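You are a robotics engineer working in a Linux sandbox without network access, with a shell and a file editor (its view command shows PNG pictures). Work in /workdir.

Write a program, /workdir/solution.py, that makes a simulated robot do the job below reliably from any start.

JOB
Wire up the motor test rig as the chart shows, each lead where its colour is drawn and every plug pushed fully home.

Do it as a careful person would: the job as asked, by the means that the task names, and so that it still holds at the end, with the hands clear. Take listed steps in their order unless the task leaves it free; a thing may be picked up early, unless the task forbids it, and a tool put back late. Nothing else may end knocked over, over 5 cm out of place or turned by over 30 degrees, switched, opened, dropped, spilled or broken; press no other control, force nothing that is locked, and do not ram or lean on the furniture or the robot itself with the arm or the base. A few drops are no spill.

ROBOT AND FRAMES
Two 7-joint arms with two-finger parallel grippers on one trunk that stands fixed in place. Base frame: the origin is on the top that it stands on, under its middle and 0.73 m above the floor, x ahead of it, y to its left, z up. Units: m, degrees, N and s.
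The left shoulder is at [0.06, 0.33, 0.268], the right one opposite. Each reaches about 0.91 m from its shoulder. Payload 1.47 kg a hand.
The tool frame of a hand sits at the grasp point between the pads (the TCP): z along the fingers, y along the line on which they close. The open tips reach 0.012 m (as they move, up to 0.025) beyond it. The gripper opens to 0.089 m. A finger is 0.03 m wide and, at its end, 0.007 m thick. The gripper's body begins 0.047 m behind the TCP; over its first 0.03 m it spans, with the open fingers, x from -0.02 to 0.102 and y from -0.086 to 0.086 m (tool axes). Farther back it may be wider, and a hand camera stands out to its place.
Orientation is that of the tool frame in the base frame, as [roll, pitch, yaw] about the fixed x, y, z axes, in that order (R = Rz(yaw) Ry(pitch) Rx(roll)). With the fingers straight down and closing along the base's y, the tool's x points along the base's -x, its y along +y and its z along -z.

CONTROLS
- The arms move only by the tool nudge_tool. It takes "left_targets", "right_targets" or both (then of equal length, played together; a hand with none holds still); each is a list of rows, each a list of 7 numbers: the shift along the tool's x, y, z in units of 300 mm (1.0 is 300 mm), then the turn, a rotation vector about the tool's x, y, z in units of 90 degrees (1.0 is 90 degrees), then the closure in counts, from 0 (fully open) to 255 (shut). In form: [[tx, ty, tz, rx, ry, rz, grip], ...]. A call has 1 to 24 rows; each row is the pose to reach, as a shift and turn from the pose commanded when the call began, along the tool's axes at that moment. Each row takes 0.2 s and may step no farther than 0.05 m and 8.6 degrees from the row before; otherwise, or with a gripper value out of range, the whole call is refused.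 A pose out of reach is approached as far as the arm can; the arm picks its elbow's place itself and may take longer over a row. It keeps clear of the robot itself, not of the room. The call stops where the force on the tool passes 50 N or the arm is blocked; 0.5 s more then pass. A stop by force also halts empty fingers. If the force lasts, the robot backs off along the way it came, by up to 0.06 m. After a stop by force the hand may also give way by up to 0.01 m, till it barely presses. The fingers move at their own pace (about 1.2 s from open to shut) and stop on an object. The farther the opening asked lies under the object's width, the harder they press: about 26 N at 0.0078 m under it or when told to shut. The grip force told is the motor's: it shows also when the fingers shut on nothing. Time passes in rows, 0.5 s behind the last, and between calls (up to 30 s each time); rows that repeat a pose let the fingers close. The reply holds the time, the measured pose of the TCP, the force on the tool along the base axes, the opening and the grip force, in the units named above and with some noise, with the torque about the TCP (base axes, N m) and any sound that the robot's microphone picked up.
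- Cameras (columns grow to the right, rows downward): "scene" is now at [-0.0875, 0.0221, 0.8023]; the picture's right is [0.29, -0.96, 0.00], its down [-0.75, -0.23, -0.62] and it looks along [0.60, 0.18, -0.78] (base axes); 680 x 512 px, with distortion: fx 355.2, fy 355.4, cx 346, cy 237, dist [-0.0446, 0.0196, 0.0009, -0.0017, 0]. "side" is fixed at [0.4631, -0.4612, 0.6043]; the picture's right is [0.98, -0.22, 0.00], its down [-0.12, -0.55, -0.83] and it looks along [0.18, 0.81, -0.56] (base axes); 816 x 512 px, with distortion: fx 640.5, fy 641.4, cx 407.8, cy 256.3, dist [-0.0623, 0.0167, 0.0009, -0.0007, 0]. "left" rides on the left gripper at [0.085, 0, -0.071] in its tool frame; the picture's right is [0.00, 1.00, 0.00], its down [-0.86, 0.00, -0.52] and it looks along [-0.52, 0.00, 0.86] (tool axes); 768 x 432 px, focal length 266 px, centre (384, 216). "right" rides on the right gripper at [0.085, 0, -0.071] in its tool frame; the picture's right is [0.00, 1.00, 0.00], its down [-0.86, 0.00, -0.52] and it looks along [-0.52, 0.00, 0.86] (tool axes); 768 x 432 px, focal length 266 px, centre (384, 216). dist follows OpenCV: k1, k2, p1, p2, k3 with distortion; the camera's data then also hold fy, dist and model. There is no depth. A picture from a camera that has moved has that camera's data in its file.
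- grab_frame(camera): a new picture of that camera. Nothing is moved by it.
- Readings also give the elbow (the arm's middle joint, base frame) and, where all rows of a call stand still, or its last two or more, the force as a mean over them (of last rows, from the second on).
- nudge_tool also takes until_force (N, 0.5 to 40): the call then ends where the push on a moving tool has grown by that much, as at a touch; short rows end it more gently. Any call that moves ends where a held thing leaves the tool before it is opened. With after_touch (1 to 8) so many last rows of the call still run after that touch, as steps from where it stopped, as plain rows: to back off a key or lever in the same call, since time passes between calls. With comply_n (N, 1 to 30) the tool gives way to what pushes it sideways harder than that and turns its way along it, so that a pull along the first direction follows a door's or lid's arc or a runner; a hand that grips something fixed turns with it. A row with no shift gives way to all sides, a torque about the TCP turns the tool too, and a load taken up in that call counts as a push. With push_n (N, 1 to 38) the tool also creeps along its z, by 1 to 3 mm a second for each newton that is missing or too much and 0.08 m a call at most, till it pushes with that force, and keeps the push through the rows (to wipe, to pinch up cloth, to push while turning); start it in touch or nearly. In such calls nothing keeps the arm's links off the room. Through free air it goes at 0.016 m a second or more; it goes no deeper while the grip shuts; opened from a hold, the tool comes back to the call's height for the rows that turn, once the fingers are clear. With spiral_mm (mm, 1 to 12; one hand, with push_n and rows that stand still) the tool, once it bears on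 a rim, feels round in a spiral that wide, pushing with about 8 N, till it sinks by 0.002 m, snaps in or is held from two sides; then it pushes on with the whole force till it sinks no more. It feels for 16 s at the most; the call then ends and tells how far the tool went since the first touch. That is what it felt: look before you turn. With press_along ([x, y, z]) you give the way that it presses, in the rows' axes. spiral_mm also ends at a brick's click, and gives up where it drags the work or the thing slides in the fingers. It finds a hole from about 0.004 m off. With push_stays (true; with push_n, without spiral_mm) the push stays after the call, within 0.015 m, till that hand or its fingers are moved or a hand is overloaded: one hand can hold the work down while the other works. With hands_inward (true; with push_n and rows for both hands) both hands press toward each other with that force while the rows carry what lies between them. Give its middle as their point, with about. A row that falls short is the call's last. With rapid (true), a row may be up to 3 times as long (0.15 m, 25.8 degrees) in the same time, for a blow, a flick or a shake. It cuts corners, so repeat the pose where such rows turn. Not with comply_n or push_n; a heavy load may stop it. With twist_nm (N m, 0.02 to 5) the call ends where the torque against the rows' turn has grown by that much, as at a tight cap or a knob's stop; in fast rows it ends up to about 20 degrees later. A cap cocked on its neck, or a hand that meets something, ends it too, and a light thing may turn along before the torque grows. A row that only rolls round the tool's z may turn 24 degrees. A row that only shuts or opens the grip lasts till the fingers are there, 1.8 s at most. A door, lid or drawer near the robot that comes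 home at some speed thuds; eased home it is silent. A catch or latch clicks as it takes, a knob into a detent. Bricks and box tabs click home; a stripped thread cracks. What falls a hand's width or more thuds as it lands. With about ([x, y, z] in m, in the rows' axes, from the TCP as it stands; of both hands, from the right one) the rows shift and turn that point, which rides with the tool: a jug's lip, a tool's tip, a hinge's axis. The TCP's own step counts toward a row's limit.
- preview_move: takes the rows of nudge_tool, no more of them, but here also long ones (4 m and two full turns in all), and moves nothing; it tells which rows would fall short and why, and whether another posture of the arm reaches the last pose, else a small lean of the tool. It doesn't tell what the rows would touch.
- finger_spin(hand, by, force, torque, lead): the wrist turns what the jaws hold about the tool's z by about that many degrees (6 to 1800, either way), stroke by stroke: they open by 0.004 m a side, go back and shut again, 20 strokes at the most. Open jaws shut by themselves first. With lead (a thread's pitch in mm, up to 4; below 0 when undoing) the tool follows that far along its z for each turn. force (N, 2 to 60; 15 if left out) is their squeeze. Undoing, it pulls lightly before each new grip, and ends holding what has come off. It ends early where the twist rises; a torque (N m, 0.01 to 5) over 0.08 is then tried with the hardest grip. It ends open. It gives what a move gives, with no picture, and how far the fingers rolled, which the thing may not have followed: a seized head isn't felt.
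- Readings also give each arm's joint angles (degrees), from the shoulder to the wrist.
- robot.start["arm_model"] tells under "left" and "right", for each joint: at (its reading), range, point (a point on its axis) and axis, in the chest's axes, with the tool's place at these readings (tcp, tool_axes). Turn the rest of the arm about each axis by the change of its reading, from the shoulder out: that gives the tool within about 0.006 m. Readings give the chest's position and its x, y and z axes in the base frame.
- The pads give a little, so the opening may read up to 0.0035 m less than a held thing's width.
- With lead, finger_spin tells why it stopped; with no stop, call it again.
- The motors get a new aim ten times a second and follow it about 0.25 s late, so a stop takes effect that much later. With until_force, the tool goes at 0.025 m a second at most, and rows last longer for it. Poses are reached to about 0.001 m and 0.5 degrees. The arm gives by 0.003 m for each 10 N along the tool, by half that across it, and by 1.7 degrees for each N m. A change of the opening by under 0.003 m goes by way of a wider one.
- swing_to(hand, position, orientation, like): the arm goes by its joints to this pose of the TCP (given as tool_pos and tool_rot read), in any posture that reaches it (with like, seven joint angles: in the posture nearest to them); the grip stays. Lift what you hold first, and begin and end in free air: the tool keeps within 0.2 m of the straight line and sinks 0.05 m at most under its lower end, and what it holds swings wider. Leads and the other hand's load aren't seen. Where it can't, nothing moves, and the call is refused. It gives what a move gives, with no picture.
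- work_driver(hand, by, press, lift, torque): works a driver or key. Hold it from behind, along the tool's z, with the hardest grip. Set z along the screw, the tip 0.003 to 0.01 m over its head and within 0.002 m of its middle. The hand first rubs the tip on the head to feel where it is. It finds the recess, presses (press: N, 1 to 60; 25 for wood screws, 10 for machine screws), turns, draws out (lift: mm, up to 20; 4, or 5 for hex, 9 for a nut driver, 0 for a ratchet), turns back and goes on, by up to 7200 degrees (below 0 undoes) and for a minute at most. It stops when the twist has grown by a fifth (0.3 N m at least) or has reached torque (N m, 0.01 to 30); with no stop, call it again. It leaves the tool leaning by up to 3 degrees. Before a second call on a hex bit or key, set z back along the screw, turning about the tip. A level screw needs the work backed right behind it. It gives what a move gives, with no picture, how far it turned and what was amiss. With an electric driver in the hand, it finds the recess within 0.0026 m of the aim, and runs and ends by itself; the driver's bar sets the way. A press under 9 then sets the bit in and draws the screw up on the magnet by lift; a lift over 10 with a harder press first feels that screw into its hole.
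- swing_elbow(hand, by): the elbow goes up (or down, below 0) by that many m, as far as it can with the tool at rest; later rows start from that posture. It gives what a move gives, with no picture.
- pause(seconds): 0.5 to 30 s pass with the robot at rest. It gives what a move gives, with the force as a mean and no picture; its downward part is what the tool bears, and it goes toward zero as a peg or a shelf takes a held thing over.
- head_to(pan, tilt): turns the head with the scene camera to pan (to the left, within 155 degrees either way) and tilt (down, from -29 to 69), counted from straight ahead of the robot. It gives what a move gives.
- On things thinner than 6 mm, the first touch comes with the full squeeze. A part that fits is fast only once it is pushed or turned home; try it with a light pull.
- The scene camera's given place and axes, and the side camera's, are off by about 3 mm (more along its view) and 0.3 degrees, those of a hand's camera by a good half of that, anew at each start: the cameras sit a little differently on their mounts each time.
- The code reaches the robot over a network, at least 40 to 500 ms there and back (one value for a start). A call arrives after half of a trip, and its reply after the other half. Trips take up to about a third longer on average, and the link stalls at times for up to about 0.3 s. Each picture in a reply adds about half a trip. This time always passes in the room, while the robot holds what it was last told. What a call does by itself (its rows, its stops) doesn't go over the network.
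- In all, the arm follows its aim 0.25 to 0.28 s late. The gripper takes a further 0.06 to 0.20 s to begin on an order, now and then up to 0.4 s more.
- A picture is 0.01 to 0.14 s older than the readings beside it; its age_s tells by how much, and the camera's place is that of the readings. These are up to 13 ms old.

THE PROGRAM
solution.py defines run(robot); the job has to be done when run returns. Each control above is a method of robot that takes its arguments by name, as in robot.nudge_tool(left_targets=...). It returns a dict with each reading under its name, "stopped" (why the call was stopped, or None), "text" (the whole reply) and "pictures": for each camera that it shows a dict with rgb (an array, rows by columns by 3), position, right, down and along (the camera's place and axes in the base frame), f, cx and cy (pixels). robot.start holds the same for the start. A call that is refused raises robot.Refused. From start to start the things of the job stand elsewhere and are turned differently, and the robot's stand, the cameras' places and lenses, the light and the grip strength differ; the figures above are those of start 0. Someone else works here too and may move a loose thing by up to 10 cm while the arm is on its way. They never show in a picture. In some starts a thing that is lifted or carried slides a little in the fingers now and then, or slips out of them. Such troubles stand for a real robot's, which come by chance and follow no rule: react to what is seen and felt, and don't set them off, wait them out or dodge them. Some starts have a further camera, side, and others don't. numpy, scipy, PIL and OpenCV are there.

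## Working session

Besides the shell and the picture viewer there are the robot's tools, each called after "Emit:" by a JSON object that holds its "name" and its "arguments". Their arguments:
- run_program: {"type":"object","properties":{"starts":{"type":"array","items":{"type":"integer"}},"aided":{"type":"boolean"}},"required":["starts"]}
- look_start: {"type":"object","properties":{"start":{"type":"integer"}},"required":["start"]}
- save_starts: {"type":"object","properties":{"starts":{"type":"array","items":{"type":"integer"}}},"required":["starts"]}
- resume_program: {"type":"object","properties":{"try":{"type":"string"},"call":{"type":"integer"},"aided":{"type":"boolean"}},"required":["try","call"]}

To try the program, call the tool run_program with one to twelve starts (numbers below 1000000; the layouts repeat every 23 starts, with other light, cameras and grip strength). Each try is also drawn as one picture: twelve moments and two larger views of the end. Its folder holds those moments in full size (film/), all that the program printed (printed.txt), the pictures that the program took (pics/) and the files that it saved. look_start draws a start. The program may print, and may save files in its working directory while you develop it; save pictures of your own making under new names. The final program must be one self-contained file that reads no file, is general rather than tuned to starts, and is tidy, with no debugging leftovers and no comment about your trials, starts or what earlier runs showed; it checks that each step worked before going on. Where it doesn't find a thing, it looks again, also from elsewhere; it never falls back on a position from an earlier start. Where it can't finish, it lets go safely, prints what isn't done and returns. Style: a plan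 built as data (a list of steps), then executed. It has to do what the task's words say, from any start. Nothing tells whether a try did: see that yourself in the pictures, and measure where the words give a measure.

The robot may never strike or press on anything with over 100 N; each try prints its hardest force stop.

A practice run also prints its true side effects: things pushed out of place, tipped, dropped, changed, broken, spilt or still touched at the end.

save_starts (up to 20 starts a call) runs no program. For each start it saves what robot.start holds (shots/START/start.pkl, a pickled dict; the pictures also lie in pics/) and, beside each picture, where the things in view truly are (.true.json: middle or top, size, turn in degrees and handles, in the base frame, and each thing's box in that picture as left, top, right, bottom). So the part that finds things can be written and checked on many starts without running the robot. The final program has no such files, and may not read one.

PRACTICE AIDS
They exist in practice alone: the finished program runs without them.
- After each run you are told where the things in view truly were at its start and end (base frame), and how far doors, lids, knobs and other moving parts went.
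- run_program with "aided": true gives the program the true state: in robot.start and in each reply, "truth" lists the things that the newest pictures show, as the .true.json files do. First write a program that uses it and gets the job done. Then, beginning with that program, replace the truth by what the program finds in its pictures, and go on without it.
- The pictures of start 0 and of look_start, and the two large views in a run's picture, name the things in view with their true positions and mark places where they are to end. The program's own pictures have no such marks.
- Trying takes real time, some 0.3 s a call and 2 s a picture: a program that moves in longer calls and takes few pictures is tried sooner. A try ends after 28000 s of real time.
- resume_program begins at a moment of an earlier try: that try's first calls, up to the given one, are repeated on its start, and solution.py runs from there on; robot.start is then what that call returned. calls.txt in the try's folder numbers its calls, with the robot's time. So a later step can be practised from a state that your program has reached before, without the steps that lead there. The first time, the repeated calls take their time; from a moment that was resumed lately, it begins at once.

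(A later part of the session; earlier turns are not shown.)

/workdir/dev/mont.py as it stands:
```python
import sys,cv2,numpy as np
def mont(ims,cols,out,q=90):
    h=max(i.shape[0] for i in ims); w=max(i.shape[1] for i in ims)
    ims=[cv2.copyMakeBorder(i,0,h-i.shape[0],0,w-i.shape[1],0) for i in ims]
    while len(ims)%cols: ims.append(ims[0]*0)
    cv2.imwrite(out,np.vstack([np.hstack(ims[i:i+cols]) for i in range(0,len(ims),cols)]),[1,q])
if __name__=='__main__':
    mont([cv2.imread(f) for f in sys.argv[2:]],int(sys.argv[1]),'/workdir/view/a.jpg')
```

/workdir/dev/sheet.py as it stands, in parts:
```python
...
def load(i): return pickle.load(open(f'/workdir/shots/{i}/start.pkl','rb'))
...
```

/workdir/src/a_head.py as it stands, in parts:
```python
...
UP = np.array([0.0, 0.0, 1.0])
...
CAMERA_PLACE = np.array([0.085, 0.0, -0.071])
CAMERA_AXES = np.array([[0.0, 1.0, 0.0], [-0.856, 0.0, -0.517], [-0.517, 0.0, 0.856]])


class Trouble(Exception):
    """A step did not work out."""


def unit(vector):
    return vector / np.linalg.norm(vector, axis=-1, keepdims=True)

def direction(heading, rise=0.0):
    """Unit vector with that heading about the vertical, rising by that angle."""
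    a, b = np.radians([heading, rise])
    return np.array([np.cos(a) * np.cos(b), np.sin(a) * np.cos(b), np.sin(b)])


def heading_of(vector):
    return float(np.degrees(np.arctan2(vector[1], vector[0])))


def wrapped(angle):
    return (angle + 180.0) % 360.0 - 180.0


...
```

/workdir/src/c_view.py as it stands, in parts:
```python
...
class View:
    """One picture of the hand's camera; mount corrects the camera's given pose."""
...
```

View /workdir/view/a.jpg

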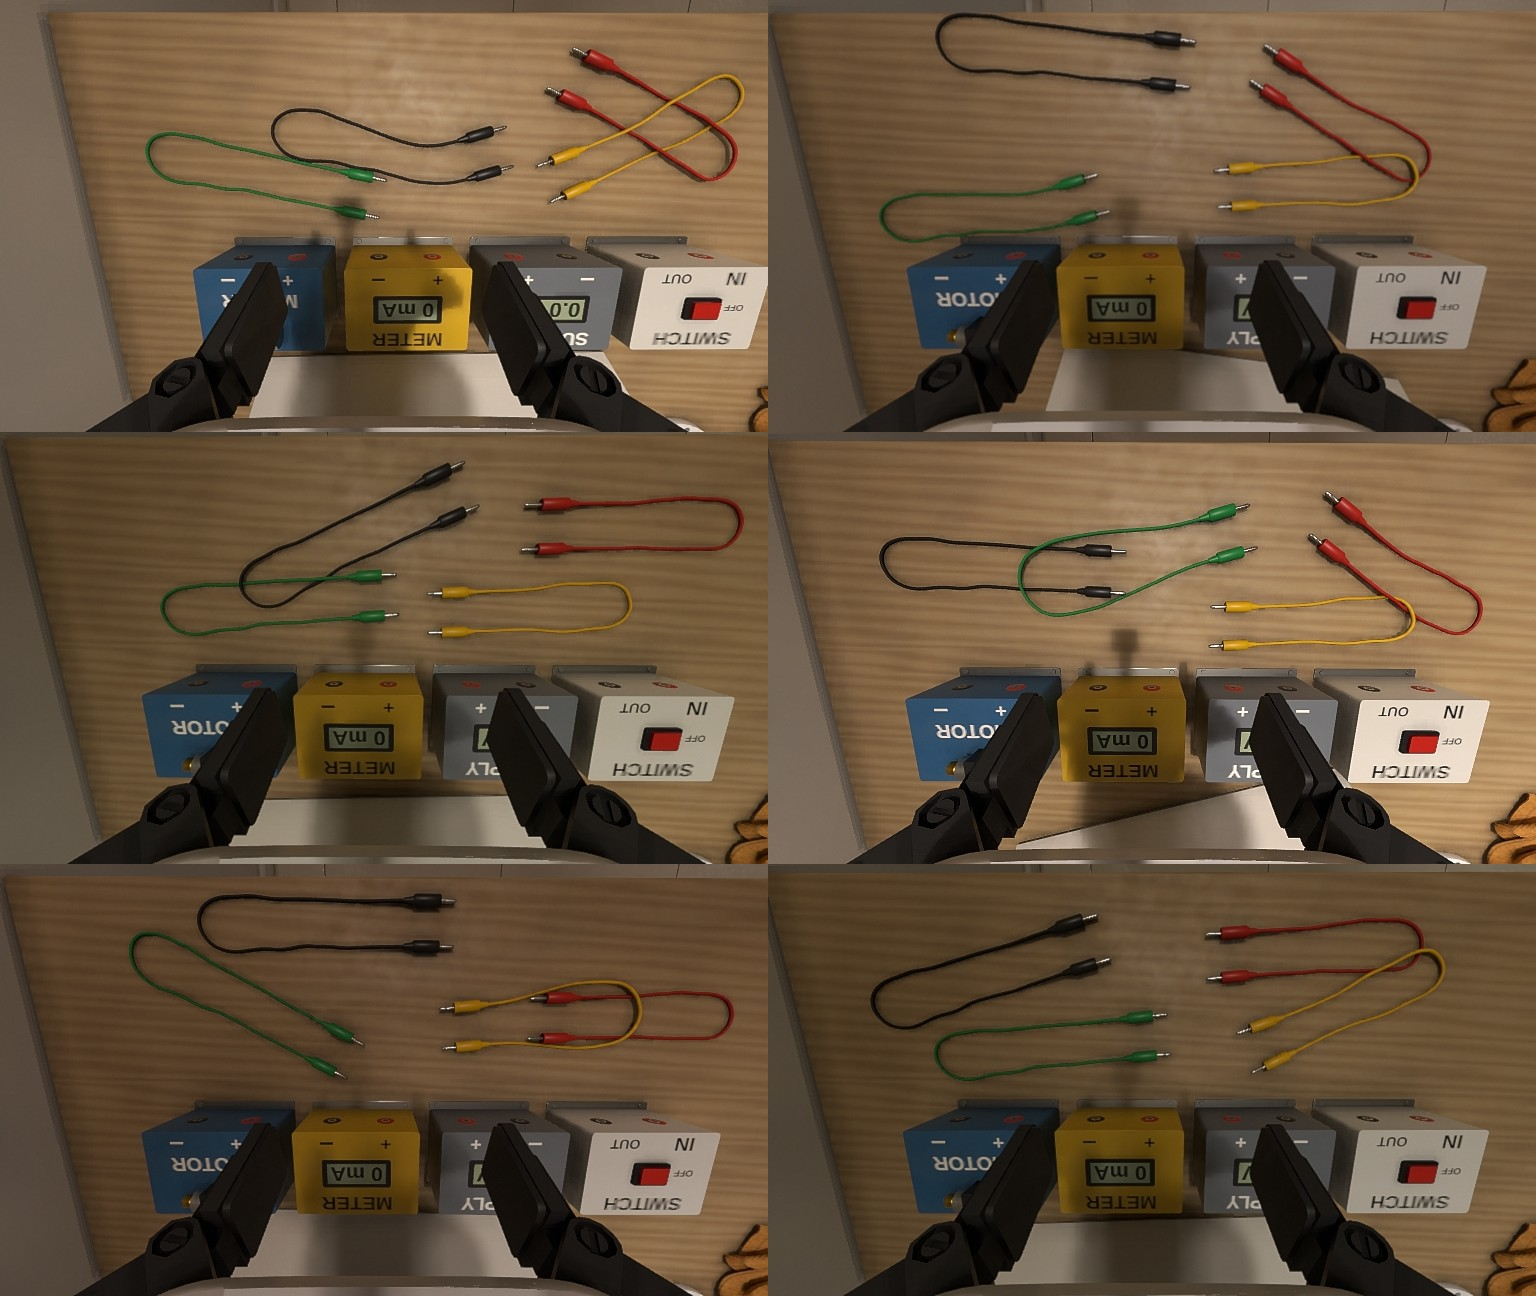

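```bash
cd /workdir && python3 -c "
import json
d=json.load(open('shots/3/pics/000_scene.true.json'))
print({k:v for k,v in d.items() if k!='things'})
for t in d['things']: print(t)
" | cut -c1-330; ls runs/008_start0/pics | grep png | tr '\n' ' '; cat runs/008_start0/calls.txt | cut -c1-150 | tail -30
```

```text
{'time_s': 0.0}
{'name': 'red test lead', 'centre': [0.473, 0.137, 0.003], 'corners': [[0.408, 0.1, 0.002], [0.567, 0.147, 0.006], [0.552, 0.179, 0.006], [0.395, 0.13, 0.002]], 'top_z': 0.006, 'box': [363, 243, 380, 293]}
{'name': 'red test plug', 'centre': [0.59, 0.153, 0.006], 'size': [0.011, 0.011, 0.052], 'yaw': -114.0, 'tilt': 90, 'foot_top_z': [0.0, 0.011], 'box': [374, 231, 378, 243]}
{'name': 'red test plug', 'centre': [0.576, 0.185, 0.006], 'size': [0.011, 0.011, 0.052], 'yaw': -53.0, 'tilt': 90, 'foot_top_z': [0.0, 0.011], 'box': [363, 232, 367, 244]}
{'name': 'yellow test lead', 'centre': [0.451, 0.187, 0.003], 'corners': [[0.39, 0.142, 0.005], [0.416, 0.122, 0.004], [0.527, 0.241, 0.006], [0.494, 0.267, 0.006]], 'top_z': 0.006, 'box': [332, 245, 372, 291]}
{'name': 'yellow test plug', 'centre': [0.543, 0.259, 0.006], 'size': [0.011, 0.011, 0.052], 'yaw': -53.0, 'tilt': 90, 'foot_top_z': [0.0, 0.011], 'box': [335, 234, 344, 246]}
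{'name': 'yellow test plug', 'centre': [0.51, 0.284, 0.006], 'size': [0.011, 0.011, 0.052], 'yaw': -76.0, 'tilt': 90, 'foot_top_z': [0.0, 0.011], 'box': [324, 240, 333, 251]}
{'name': 'green test lead', 'centre': [0.72, 0.509, 0.002], 'corners': [[0.633, 0.434, 0.006], [0.669, 0.414, 0.006], [0.793, 0.571, 0.002], [0.766, 0.59, 0.002]], 'top_z': 0.006, 'box': [288, 173, 309, 208]}
{'name': 'green test plug', 'centre': [0.658, 0.393, 0.006], 'size': [0.011, 0.011, 0.052], 'yaw': 68.0, 'tilt': 90, 'foot_top_z': [0.0, 0.011], 'box': [309, 202, 319, 210]}
{'name': 'green test plug', 'centre': [0.621, 0.413, 0.006], 'size': [0.011, 0.011, 0.052], 'yaw': 60.0, 'tilt': 90, 'foot_top_z': [0.0, 0.011], 'box': [299, 207, 309, 216]}
{'name': 'black test lead', 'centre': [0.775, 0.323, 0.002], 'corners': [[0.703, 0.237, 0.006], [0.857, 0.371, 0.002], [0.834, 0.394, 0.002], [0.676, 0.269, 0.006]], 'top_z': 0.006, 'box': [330, 172, 361, 210]}
{'name': 'black test plug', 'centre': [0.684, 0.222, 0.006], 'size': [0.011, 0.011, 0.052], 'yaw': 51.0, 'tilt': 90, 'foot_top_z': [0.0, 0.011], 'box': [360, 206, 367, 217]}
{'name': 'black test plug', 'centre': [0.658, 0.254, 0.006], 'size': [0.011, 0.011, 0.052], 'yaw': 38.0, 'tilt': 90, 'foot_top_z': [0.0, 0.011], 'box': [349, 209, 356, 220]}
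{'name': 'wiring chart', 'centre': [0.314, 0.489, 0.133], 'size': [0.42, 0.183, 0.265], 'yaw': 37.0, 'tilt': 0, 'foot_top_z': [0.0, 0.265], 'box': [181, 199, 282, 338]}
069_left.png 080_left.png 35 46.0 s grab_frame
36 47.3 s nudge_tool
37 48.5 s nudge_tool
38 48.7 s grab_frame
39 50.0 s nudge_tool
40 51.2 s nudge_tool
41 52.5 s nudge_tool
42 53.7 s nudge_tool
43 53.8 s grab_frame
44 55.1 s nudge_tool
45 56.4 s nudge_tool
46 57.6 s nudge_tool
47 58.9 s nudge_tool
48 60.1 s nudge_tool
49 61.3 s nudge_tool
50 62.6 s nudge_tool
51 63.8 s nudge_tool
52 65.0 s nudge_tool
53 66.3 s nudge_tool
54 67.5 s nudge_tool
55 67.6 s grab_frame
56 69.0 s nudge_tool
57 70.2 s nudge_tool
58 71.4 s nudge_tool
59 72.7 s nudge_tool
60 73.9 s nudge_tool
61 75.1 s nudge_tool
62 76.4 s nudge_tool
63 77.6 s nudge_tool
64 77.7 s grab_frame
```

```bash
cd /workdir && ls -la runs/008_start0/pics runs/007_start0/pics | head -60; ls view; df -h . | tail -1
```

```text
runs/007_start0/pics:
total 1656
drwxr-xr-x 2 agent agent   4096 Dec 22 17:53 .
drwxr-xr-x 4 agent agent   4096 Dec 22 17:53 ..
-rw-r--r-- 1 agent agent    200 Jan  1  1970 044_left.json
-rw-r--r-- 1 agent agent 413758 Jan  1  1970 044_left.png
-rw-r--r-- 1 agent agent    201 Jan  1  1970 047_left.json
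-rw-r--r-- 1 agent agent 415702 Jan  1  1970 047_left.png
-rw-r--r-- 1 agent agent    202 Jan  1  1970 053_left.json
-rw-r--r-- 1 agent agent 415313 Jan  1  1970 053_left.png
-rw-r--r-- 1 agent agent    199 Jan  1  1970 060_left.json
-rw-r--r-- 1 agent agent 416286 Jan  1  1970 060_left.png

runs/008_start0/pics:
total 832
drwxr-xr-x 2 agent agent   4096 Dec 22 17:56 .
drwxr-xr-x 4 agent agent   4096 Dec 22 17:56 ..
-rw-r--r-- 1 agent agent    199 Jan  1  1970 069_left.json
-rw-r--r-- 1 agent agent 420550 Jan  1  1970 069_left.png
-rw-r--r-- 1 agent agent    197 Jan  1  1970 080_left.json
-rw-r--r-- 1 agent agent 410806 Jan  1  1970 080_left.png
a.jpg
sheet_left_0.jpg
sheet_left_1.jpg
sheet_left_2.jpg
sheet_left_3.jpg
sheet_scene_0.jpg
sheet_scene_1.jpg
sheet_scene_2.jpg
sheet_scene_3.jpg
sheet_side_0.jpg
sheet_side_1.jpg
sheet_side_2.jpg
sheet_side_3.jpg
/dev/vda        252G  1.6G   80G   2% /
```

```bash
cd /workdir && python3 dev/mont.py 2 runs/007_start0/pics/044_left.png runs/007_start0/pics/047_left.png runs/007_start0/pics/060_left.png runs/008_start0/pics/080_left.png
```

```text
(no output)
```

View /workdir/view/a.jpg

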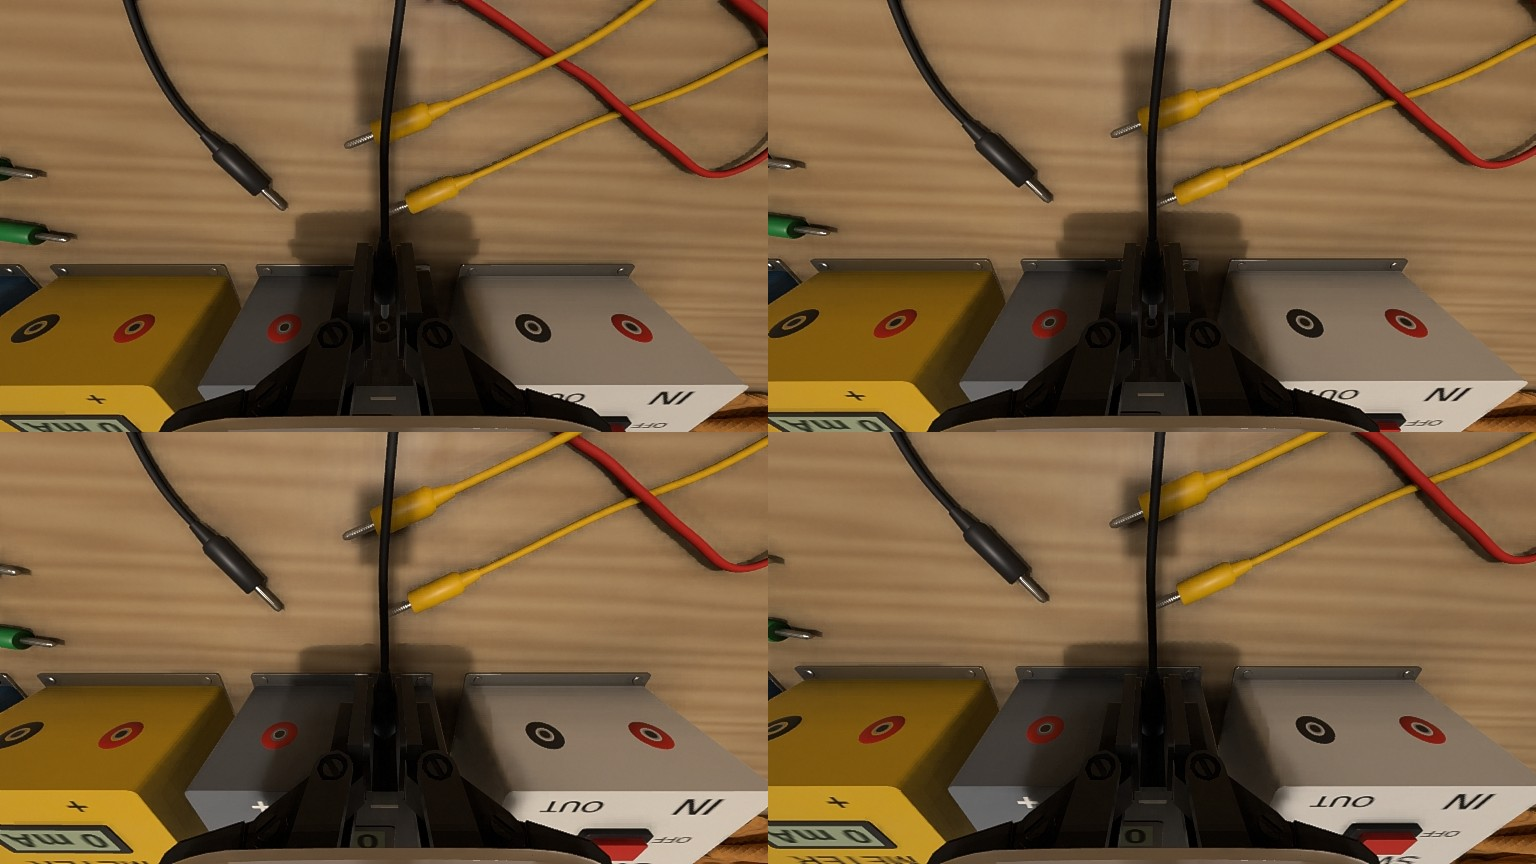

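```bash
cd /workdir && (cat runs/007_start0/printed.txt runs/008_start0/printed.txt; cat runs/009_start3/log.txt | grep -v '^J') | cut -c1-260 | head -70
```

```text
go unz [474.  179.1 100.5] err [-0.2  1.6  0.5] [ 0.  -0.1 -0. ] F [ 0.2 -0.9  0.1] op 0.0112  t 36.5 ["left joints allow a turn about the tool's z of: [150.0, -200.0]"]
go unz [475.  157.   62.5] err [ 0.8  1.5 -0.3] [ 0. -0. -0.] F [ 0.3 -1.1  0.4] op 0.0112  t 37.7 ["left joints allow a turn about the tool's z of: [190.0, -200.0]"]
go unz [475.  157.2  62.9] err [0.8 1.7 0.1] [ 0.  -0.1 -0. ] F [-0.1  0.2  0.5] op 0.0112  t 39.2 ["left joints allow a turn about the tool's z of: [190.0, -200.0]"]
go unz [476.3 156.6  62.9] err [1.1 1.1 0.1] [ 0.  -0.1 -0. ] F [-0.3 -1.3  0. ] op 0.0112  t 40.0 ["left joints allow a turn about the tool's z of: [190.0, -200.0]"]
go unz [476.2 156.6  62.9] err [0.  1.1 0.1] [ 0.  -0.1 -0. ] F [0.1 0.2 0.3] op 0.0112  t 40.8 ["left joints allow a turn about the tool's z of: [190.0, -200.0]"]
go unz [475.2 156.   62.7] err [-0.   0.5 -0.1] [ 0.  -0.1 -0. ] F [ 1.1  0.6 -0.4] op 0.0112  t 41.7 ["left joints allow a turn about the tool's z of: [190.0, -200.0]"]
go unz [473.5 156.7  62.4] err [-0.7  1.2 -0.4] [ 0.  -0.1 -0. ] F [-0.2 -0.2  0.3] op 0.0112  t 42.5 ["left joints allow a turn about the tool's z of: [190.0, -200.0]"]
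go unz [473.9 156.8  63.6] err [-0.3  1.3 -0.2] [ 0.  -0.1 -0. ] F [ 0.4  0.5 -1.1] op 0.0112  t 43.3 ["left joints allow a turn about the tool's z of: [190.0, -200.0]"]
go unz [474.5 155.8  64.5] err [ 0.3  0.3 -0.3] [ 0.  -0.1 -0. ] F [-0.1  0.4 -1. ] op 0.0112  t 44.2 ["left joints allow a turn about the tool's z of: [190.0, -200.0]"]
go unz [474.4 155.9  64.4] err [0.2 0.4 0.6] [ 0.  -0.1 -0. ] F [-0.6  0.1  0.6] op 0.0112  t 45.0 ["left joints allow a turn about the tool's z of: [190.0, -200.0]"]
go unz [474.3 156.   63. ] err [0.1 0.5 0.2] [ 0.  -0.1 -0. ] F [ 0.  -0.3 -0.9] op 0.0112  t 45.9 ["left joints allow a turn about the tool's z of: [190.0, -200.0]"]
go unz [474.  152.5  63. ] err [-0.2  1.   0.2] [ 0.  -0.1 -0. ] F [-0.6 -0.3  0.1] op 0.0112  t 47.3 ["left joints allow a turn about the tool's z of: [190.0, -200.0]"]
go unz [474.3 150.5  61.9] err [ 0.1  1.  -0.9] [ 0.  -0.1 -0. ] F [-0.6 -0.1  0.1] op 0.0112  t 48.5 ["left joints allow a turn about the tool's z of: [190.0, -200.0]"]
go unz [474.2 148.5  62.9] err [-0.   1.   0.1] [ 0.  -0.1 -0. ] F [-0.1  0.2  0. ] op 0.0112  t 50.0 ["left joints allow a turn about the tool's z of: [190.0, -200.0]"]
go unz [474.7 146.6  63.5] err [0.5 1.1 0.7] [0.1 0.  0.1] F [1.2 1.8 1.1] op 0.0112  t 51.2 ["left joints allow a turn about the tool's z of: [190.0, -200.0]"]
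go unz [474.9 145.1  63.6] err [0.7 1.6 0.8] [ 0.1 -0.1  0.1] F [1.4 2.7 2.3] op 0.0112  t 52.5 ["left joints allow a turn about the tool's z of: [150.0, -200.0]"]
go unz [474.8 143.8  63.8] err [0.6 2.3 1. ] [0.1 0.  0.1] F [1.1 3.  2. ] op 0.0112  t 53.7 ["left joints allow a turn about the tool's z of: [190.0, -200.0]"]
go unz [475.  141.5  63.8] err [0.8 2.  1. ] [0.1 0.  0.1] F [1.3 2.4 2.2] op 0.0112  t 55.1 ["left joints allow a turn about the tool's z of: [190.0, -200.0]"]
go unz [474.8 139.6  64.2] err [0.6 2.1 1.4] [0.2 0.  0.1] F [2.  2.8 1.5] op 0.0112  t 56.4 ["left joints allow a turn about the tool's z of: [190.0, -200.0]"]
go unz [475.  138.3  64.3] err [0.8 2.8 1.5] [0.1 0.3 0.2] F [2.1 5.7 1.2] op 0.0112  t 57.6 ["left joints allow a turn about the tool's z of: [140.0, -200.0]"]
go unz [475.  138.   64.3] err [0.8 4.5 1.5] [0.2 0.3 0.2] F [1.5 6.4 2.2] op 0.0112  t 58.9 ["left joints allow a turn about the tool's z of: [140.0, -200.0]"]
go unz [474.9 137.   64.3] err [0.7 5.5 1.5] [0.3 0.5 0.3] F [2.1 8.8 1. ] op 0.0112  t 60.1 ["left joints allow a turn about the tool's z of: [140.0, -200.0]"]
go unz [474.8 134.5  64. ] err [0.6 5.  1.2] [0.3 0.5 0.3] F [2.9 8.4 0.8] op 0.0112  t 61.3 []
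go unz [474.8 132.6  64.2] err [0.6 5.1 1.4] [0.3 0.5 0.2] F [2.9 8.8 0.9] op 0.0112  t 62.6 ['heard: snap']
go unz [474.8 132.4  64.3] err [0.6 6.9 1.5] [0.3 0.7 0.3] F [-0.  11.6  0.2] op 0.0112  t 63.8 []
go unz [474.8 132.4  64.4] err [0.6 8.9 1.6] [0.4 0.9 0.3] F [ 1.6 13.9 -1.8] op 0.0112  t 65.0 []
go unz [474.7 132.2  64.6] err [ 0.5 10.7  1.8] [0.4 1.3 0.5] F [ 1.2 18.6 -3.5] op 0.0112  t 66.3 []
go unz [474.8 132.   64.8] err [ 0.6 12.5  2. ] [0.5 1.7 0.5] F [ 0.6 24.  -6.3] op 0.0112  t 67.5 []
go unz [474.9 132.1  64.7] err [0.7 9.6 1.9] [0.4 1.4 0.5] F [ 2.  19.  -4.9] op 0.0112  t 69.0 []
go unz [474.9 132.2  64.5] err [0.7 7.7 1.7] [0.4 1.  0.4] F [ 1.7 14.8 -2.5] op 0.0112  t 70.2 []
go unz [475.  132.4  64.3] err [0.8 5.9 1.5] [0.3 0.6 0.3] F [ 1.4 10.2 -0.3] op 0.0112  t 71.4 []
go unz [475.  132.4  64.3] err [0.8 3.9 1.5] [0.3 0.5 0.2] F [ 3.6  9.4 -0.3] op 0.0112  t 72.7 []
go unz [474.8 132.7  64.2] err [0.6 2.2 1.4] [0.2 0.3 0.2] F [3.6 5.3 0. ] op 0.0112  t 73.9 []
go unz [475.  132.9  64. ] err [0.8 0.4 1.2] [ 0.2 -0.1  0.1] F [3.6 0.8 1.8] op 0.0112  t 75.1 []
go unz [475.  133.   63.9] err [ 0.8 -1.5  1.1] [ 0.1 -0.4  0. ] F [ 1.8 -1.8  2.9] op 0.0112  t 76.4 []
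go unz [475.1 132.9  63.6] err [ 0.9 -3.6  0.8] [-0.  -0.8 -0.1] F [ 2.5 -6.6  5.6] op 0.0112  t 77.6 []
go unz [141.6 453.6 330.1] err [0.2 1.1 0.1] [0. 0. 0.] F [ 0.6  0.6 -0.3] op 0.0886  t 2.6 []
go unz [586.2  78.3 309.9] err [-0.7  0.6 -0.1] [-0.1  0.1  0. ] F [ 0.6  0.4 -0.8] op 0.0888  t 4.3 []
go unz [565.8 141.1 300.5] err [ 0.1 -0.4  0.5] [ 0.2  0.1 -0.1] F [0.6 1.1 0.9] op 0.0888  t 7.8 []
go unz [551.  184.1 280.1] err [-0.6  0.3  0.1] [-0.2  0.1 -0.1] F [-0.2 -0.6  1. ] op 0.0888  t 11.1 []
go unz [580.2 100.2 200.2] err [0.2 0.2 0.2] [-0.1  0.2 -0.1] F [-0.6  1.1  0.2] op 0.0888  t 13.9 []
go unz [679.2 168.4 139.6] err [-0.8 -1.6 -0.4] [-0.  -0.1 -0.1] F [0.  0.4 0.1] op 0.0888  t 15.8 []
go unz [760.1 150.  119.8] err [ 0.1 -0.  -0.2] [-0.2 -0.   0.1] F [-0.   0.6 -0.3] op 0.0888  t 18.2 []
go unz [619.7 159.8 130.6] err [-0.3 -0.2  0.6] [0.1 0.  0.2] F [-0.2  0.4 -0.7] op 0.0888  t 21.1 []
go unz [480.5 170.1 140.4] err [0.5 0.1 0.4] [ 0.2 -0.2 -0.4] F [-0.4  0.6  0.2] op 0.0888  t 23.2 []
go unz [520.  159.2 130.3] err [ 0.  -0.8  0.3] [-0.  -0.1 -0.3] F [ 0.2 -0.6 -0.3] op 0.0888  t 25.4 []
go unz [379.7 149.5 120.5] err [-0.3 -0.5  0.5] [-0.  -0.2 -0.1] F [0.1 0.9 0. ] op 0.0888  t 28.4 []
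go unz [499.6 149.6 199.7] err [-0.4 -0.4 -0.3] [0.1 0.  0.2] F [-0.   0.6 -0.9] op 0.0888  t 30.5 []
go unz [659.5 149.4 200.7] err [-0.5 -0.6  0.7] [0.  0.  0.2] F [ 0.6 -0.5 -0.3] op 0.0888  t 32.2 []
```

```bash
cd /workdir && cat > src/b_motion.py <<'EOF'
# ---------------------------------------------------------------- moving a hand

def tool_axes(heading, lean=0.0):
    """Axes of a hand that points down, its camera looking along heading; lean tips the view up."""
    ahead = direction(heading)
    upright = np.column_stack([-ahead, np.cross(UP, ahead), -UP])
    return upright @ Rotation.from_euler("y", -lean, degrees=True).as_matrix()


class Hand:
    """One arm.  Its heading is counted on without wrapping, since the wrist can't turn all the way round."""

    def __init__(self, robot, side):
        self.robot, self.side, self.reading = robot, side, robot.start
        self.shoulder = SHOULDER * [1, 1 if side == "left" else -1, 1]
        self.grip, self.mount, self.heading = OPEN, np.zeros(6), 360.0
        self.note(robot.start)

    def note(self, reading):
        self.reading = reading
        self.position = np.array(reading[f"{self.side}_tool_pos"], float)
        self.axes = Rotation.from_euler("xyz", reading[f"{self.side}_tool_rot"], degrees=True).as_matrix()
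        self.force = np.array(reading[f"{self.side}_wrist_force"], float)
        self.opening = reading[f"{self.side}_opening"]
        self.heading += wrapped(heading_of(np.cross(self.axes[:, 1], UP)) - self.heading)
        self.lean = float(np.degrees(np.arctan2(-self.axes[2, 0], -self.axes[2, 2])))
        self.stopped, self.snapped = reading.get("stopped"), "snap" in reading.get("text", "")

    def wrist_heading(self, position, heading):
        """That heading as the wrist gets to it; it can't pass the way the arm itself points."""
        limit = heading_of(position - self.shoulder)
        return limit + (heading - limit) % 360.0

    def nudge(self, rows, **options):
        rows = [[*np.divide(row[:3], 0.3), *np.divide(row[3:], 90.0), self.grip] for row in rows]
        self.note(self.robot.nudge_tool(**{f"{self.side}_targets": np.array(rows).tolist()}, **options))
        trace(self, rows, options)  #DEV

    def move(self, position, heading=None, lean=0.0, step=0.04, **options):
        """Go along a straight line; tells whether the move ran to its end."""
        heading = self.heading if heading is None else heading
        while True:
            angles = np.array([self.heading, self.lean])
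            shift, turn = position - self.position, np.array([heading, lean]) - angles
            roll = Rotation.from_matrix(tool_axes(*angles).T @ self.axes).as_rotvec(degrees=True)
            count = int(max(np.linalg.norm(shift) / step, (np.linalg.norm(turn) + np.linalg.norm(roll)) / 8.0)) + 1
            rows = []
            for share in np.arange(1, min(count, 20) + 1) / count:
                axes = tool_axes(*(angles + share * turn)) @ Rotation.from_rotvec((1 - share) * roll, True).as_matrix()
                rows.append([*(share * shift @ self.axes), *Rotation.from_matrix(self.axes.T @ axes).as_rotvec(True)])
            before = self.position, self.heading
            self.nudge(rows, **options)
            if self.stopped or count <= 20:
                return not self.stopped
            if np.linalg.norm(self.position - before[0]) < step and abs(self.heading - before[1]) < 8.0:
                return False

    def reach(self, position, heading=None, lean=0.0, within=0.01, **options):
        """Move through free air and make sure of getting there."""
        heading = self.heading if heading is None else heading
        for _ in range(5):
            if not self.move(position, heading, lean, **options):
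                raise Trouble(f"the {self.side} hand was stopped on its way")
            miss = max(np.linalg.norm(position - self.position), abs(heading - self.heading) * 0.0005)
            if miss < within:
                return
        if miss > within + 0.002:
            raise Trouble(f"the {self.side} hand can't reach its place")

    def shift(self, vector, step=0.02, **options):
        """Shift the commanded pose, also while pressing on something; tells whether that ran to its end."""
        count = int(np.linalg.norm(vector) / step) + 1
        self.nudge([[*(k / count * vector @ self.axes), 0, 0, 0] for k in range(1, count + 1)], **options)
        return not self.stopped

    def set_grip(self, grip):
        if grip != self.grip:
            self.grip = grip
            self.nudge([np.zeros(6)])

    def look(self):
        picture = self.robot.grab_frame(camera=self.side)
        trace_look(self, picture)  #DEV
        return View(picture["pictures"][self.side], self.opening, self.mount)


EOF
python3 - <<'EOF'
import re
p='/workdir/src/a_head.py'
s=open(p).read()
s=s.replace('''CAMERA_AXES = np.array([[0.0, 1.0, 0.0], [-0.856, 0.0, -0.517], [-0.517, 0.0, 0.856]])
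''','''CAMERA_AXES = np.array([[0.0, 1.0, 0.0], [-0.856, 0.0, -0.517], [-0.517, 0.0, 0.856]])
SHOULDER = np.array([0.06, 0.33, 0.268])
# Closures in counts, and the gap between the fingers when they are ajar.
OPEN, AJAR, SHUT, AJAR_GAP = 0, 192, 255, 0.0215
# A held plug: how far its barrel's front is ahead of the tool's point, and its axis below it.
GRIP_AHEAD, GRIP_BELOW = 0.019, 0.0215
# Heights of the tool's point: clear of the seated plugs, and clear of everything on the boxes.
CARRY_HEIGHT, CRUISE_HEIGHT = 0.087, 0.145
''')
s=s.replace('''"""A step did not work out."""
''','''"""A step did not work out."""
''')
s=s.rstrip('\n')+'\n\n\n'
open(p,'w').write(s)
EOF
python3 -c "
import pickle
d=pickle.load(open('/workdir/shots/3/start.pkl','rb'))
print(d.keys()); print(d['arm_model']['left'])
"; python3 - <<'EOF'
import pickle,numpy as np
for s in range(23):
    d=pickle.load(open(f'/workdir/shots/{s}/start.pkl','rb'))
    print(s,d['left_tool_pos'],d['left_tool_rot'],d['right_tool_pos'],d['right_tool_rot'],list(d['pictures']))
EOF
```

```text
dict_keys(['stopped', 'text', 'time', 'left_tool_pos', 'left_tool_rot', 'left_wrist_force', 'left_wrist_torque', 'left_opening', 'left_gripper_force', 'left_joint angles', 'left_elbow', 'right_tool_pos', 'right_tool_rot', 'right_wrist_force', 'right_wrist_torque', 'right_opening', 'right_gripper_force', 'right_joint angles', 'right_elbow', 'chest position', 'chest axes', 'head pan, tilt', 'pictures', 'arm_model'])
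{'at': [-47.57, -33.95, 28.08, 126.72, 15.32, 84.21, 154.72], 'range': [[-175.0, 175.0], [-116.0, 118.0], [-175.0, 175.0], [-3.0, 181.0], [-175.0, 175.0], [-95.0, 178.0], [-175.0, 175.0]], 'point': [[0.06, 0.33, 0.0], [0.06, 0.33, 0.0], [-0.0504, 0.2092, 0.2431], [-0.0062, 0.2209, 0.269], [0.3175, 0.3511, 0.3087], [0.3175, 0.3511, 0.3087], [0.3862, 0.3836, 0.2117]], 'axis': [[0.0, 0.0, -1.0], [-0.7381, 0.6747, 0.0], [0.3768, 0.4122, -0.8295], [-0.3877, 0.8835, 0.2629], [-0.8996, -0.4249, 0.101], [-0.427, 0.9042, 0.0], [0.0001, 0.0001, 1.0]], 'slides': [False, False, False, False, False, False, False], 'tcp': [0.3862, 0.3836, 0.0619], 'tool_axes': [[-1.0, 0.0, 0.0001], [0.0, 1.0, -0.0001], [-0.0001, -0.0001, -1.0]]}
0 [0.3747, 0.349, 0.3213] [-180.0, 0.0, -180.0] [0.4627, 0.0097, 0.3399] [-180.0, 0.0, -180.0] ['scene', 'right', 'left', 'side']
1 [0.2968, 0.3908, 0.2728] [-180.0, 0.0, 180.0] [0.463, -0.0053, 0.3002] [-180.0, 0.0, -180.0] ['scene', 'right', 'left', 'side']
2 [0.3986, 0.4962, 0.2666] [-180.0, 0.0, 180.0] [0.3874, 0.0581, 0.3369] [180.0, 0.0, -180.0] ['scene', 'right', 'left', 'side']
3 [0.3863, 0.3837, 0.3299] [180.0, 0.0, -180.0] [0.4623, -0.0179, 0.2917] [-180.0, 0.0, -180.0] ['scene', 'right', 'left', 'side']
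4 [0.4265, 0.4565, 0.2957] [180.0, 0.0, -180.0] [0.3902, 0.0327, 0.3007] [-180.0, 0.0, 180.0] ['scene', 'right', 'left', 'side']
5 [0.4157, 0.4878, 0.3137] [180.0, 0.0, 180.0] [0.4902, -0.0061, 0.295] [180.0, 0.0, -180.0] ['scene', 'right', 'left', 'side']
6 [0.4546, 0.4776, 0.3278] [-180.0, 0.0, 180.0] [0.4622, 0.0253, 0.2795] [180.0, 0.0, -180.0] ['scene', 'right', 'left', 'side']
7 [0.3174, 0.4468, 0.2998] [180.0, 0.0, 180.0] [0.3892, 0.0443, 0.2863] [180.0, 0.0, -180.0] ['scene', 'right', 'left', 'side']
8 [0.1641, 0.6045, 0.3759] [-180.0, 0.0, 180.0] [0.4629, -0.0084, 0.3016] [-180.0, 0.0, 180.0] ['scene', 'right', 'left', 'side']
9 [0.4586, 0.4476, 0.3089] [180.0, 0.0, 180.0] [0.4625, -0.0115, 0.3172] [-180.0, 0.0, -180.0] ['scene', 'right', 'left', 'side']
10 [0.3701, 0.3848, 0.3347] [-180.0, 0.0, -180.0] [0.5364, -0.0038, 0.2674] [180.0, 0.0, -180.0] ['scene', 'right', 'left', 'side']
11 [0.3519, 0.4016, 0.3375] [-180.0, 0.0, 180.0] [0.3888, 0.0453, 0.3404] [180.0, 0.0, -180.0] ['scene', 'right', 'left', 'side']
12 [0.4011, 0.526, 0.3155] [-180.0, 0.0, 180.0] [0.3897, 0.0383, 0.3137] [180.0, 0.0, -180.0] ['scene', 'right', 'left', 'side']
13 [0.3408, 0.4578, 0.3406] [-180.0, 0.0, -180.0] [0.5257, 0.0039, 0.3003] [180.0, 0.0, -180.0] ['scene', 'right', 'left', 'side']
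14 [0.3621, 0.39, 0.3259] [-180.0, 0.0, -180.0] [0.4621, 0.0259, 0.2821] [180.0, 0.0, -180.0] ['scene', 'right', 'left', 'side']
15 [0.3456, 0.4855, 0.273] [180.0, 0.0, 180.0] [0.391, 0.0205, 0.3682] [-180.0, 0.0, 180.0] ['scene', 'right', 'left', 'side']
16 [0.3797, 0.4289, 0.3456] [180.0, 0.1, -180.0] [0.3915, 0.0075, 0.3757] [-180.0, 0.0, 180.0] ['scene', 'right', 'left', 'side']
17 [0.347, 0.3766, 0.3632] [179.9, 0.0, 180.0] [0.4625, -0.0165, 0.2898] [-180.0, 0.0, 180.0] ['scene', 'right', 'left', 'side']
18 [0.418, 0.4351, 0.3452] [-180.0, 0.0, -180.0] [0.4628, 0.0027, 0.3165] [180.0, 0.0, 180.0] ['scene', 'right', 'left', 'side']
19 [0.3678, 0.5101, 0.269] [-180.0, 0.0, -180.0] [0.3884, 0.0489, 0.2864] [-180.0, 0.0, -180.0] ['scene', 'right', 'left', 'side']
20 [0.427, 0.4777, 0.3071] [-180.0, 0.0, 180.0] [0.4628, -0.0, 0.2749] [-180.0, 0.0, 180.0] ['scene', 'right', 'left', 'side']
21 [0.4103, 0.4958, 0.3214] [-180.0, 0.0, 180.0] [0.4627, -0.0039, 0.3627] [-180.0, 0.0, -180.0] ['scene', 'right', 'left', 'side']
22 [0.3241, 0.3934, 0.3568] [-180.0, 0.0, 180.0] [0.3897, 0.0347, 0.3382] [-179.9, 0.0, -180.0] ['scene', 'right', 'left', 'side']
```

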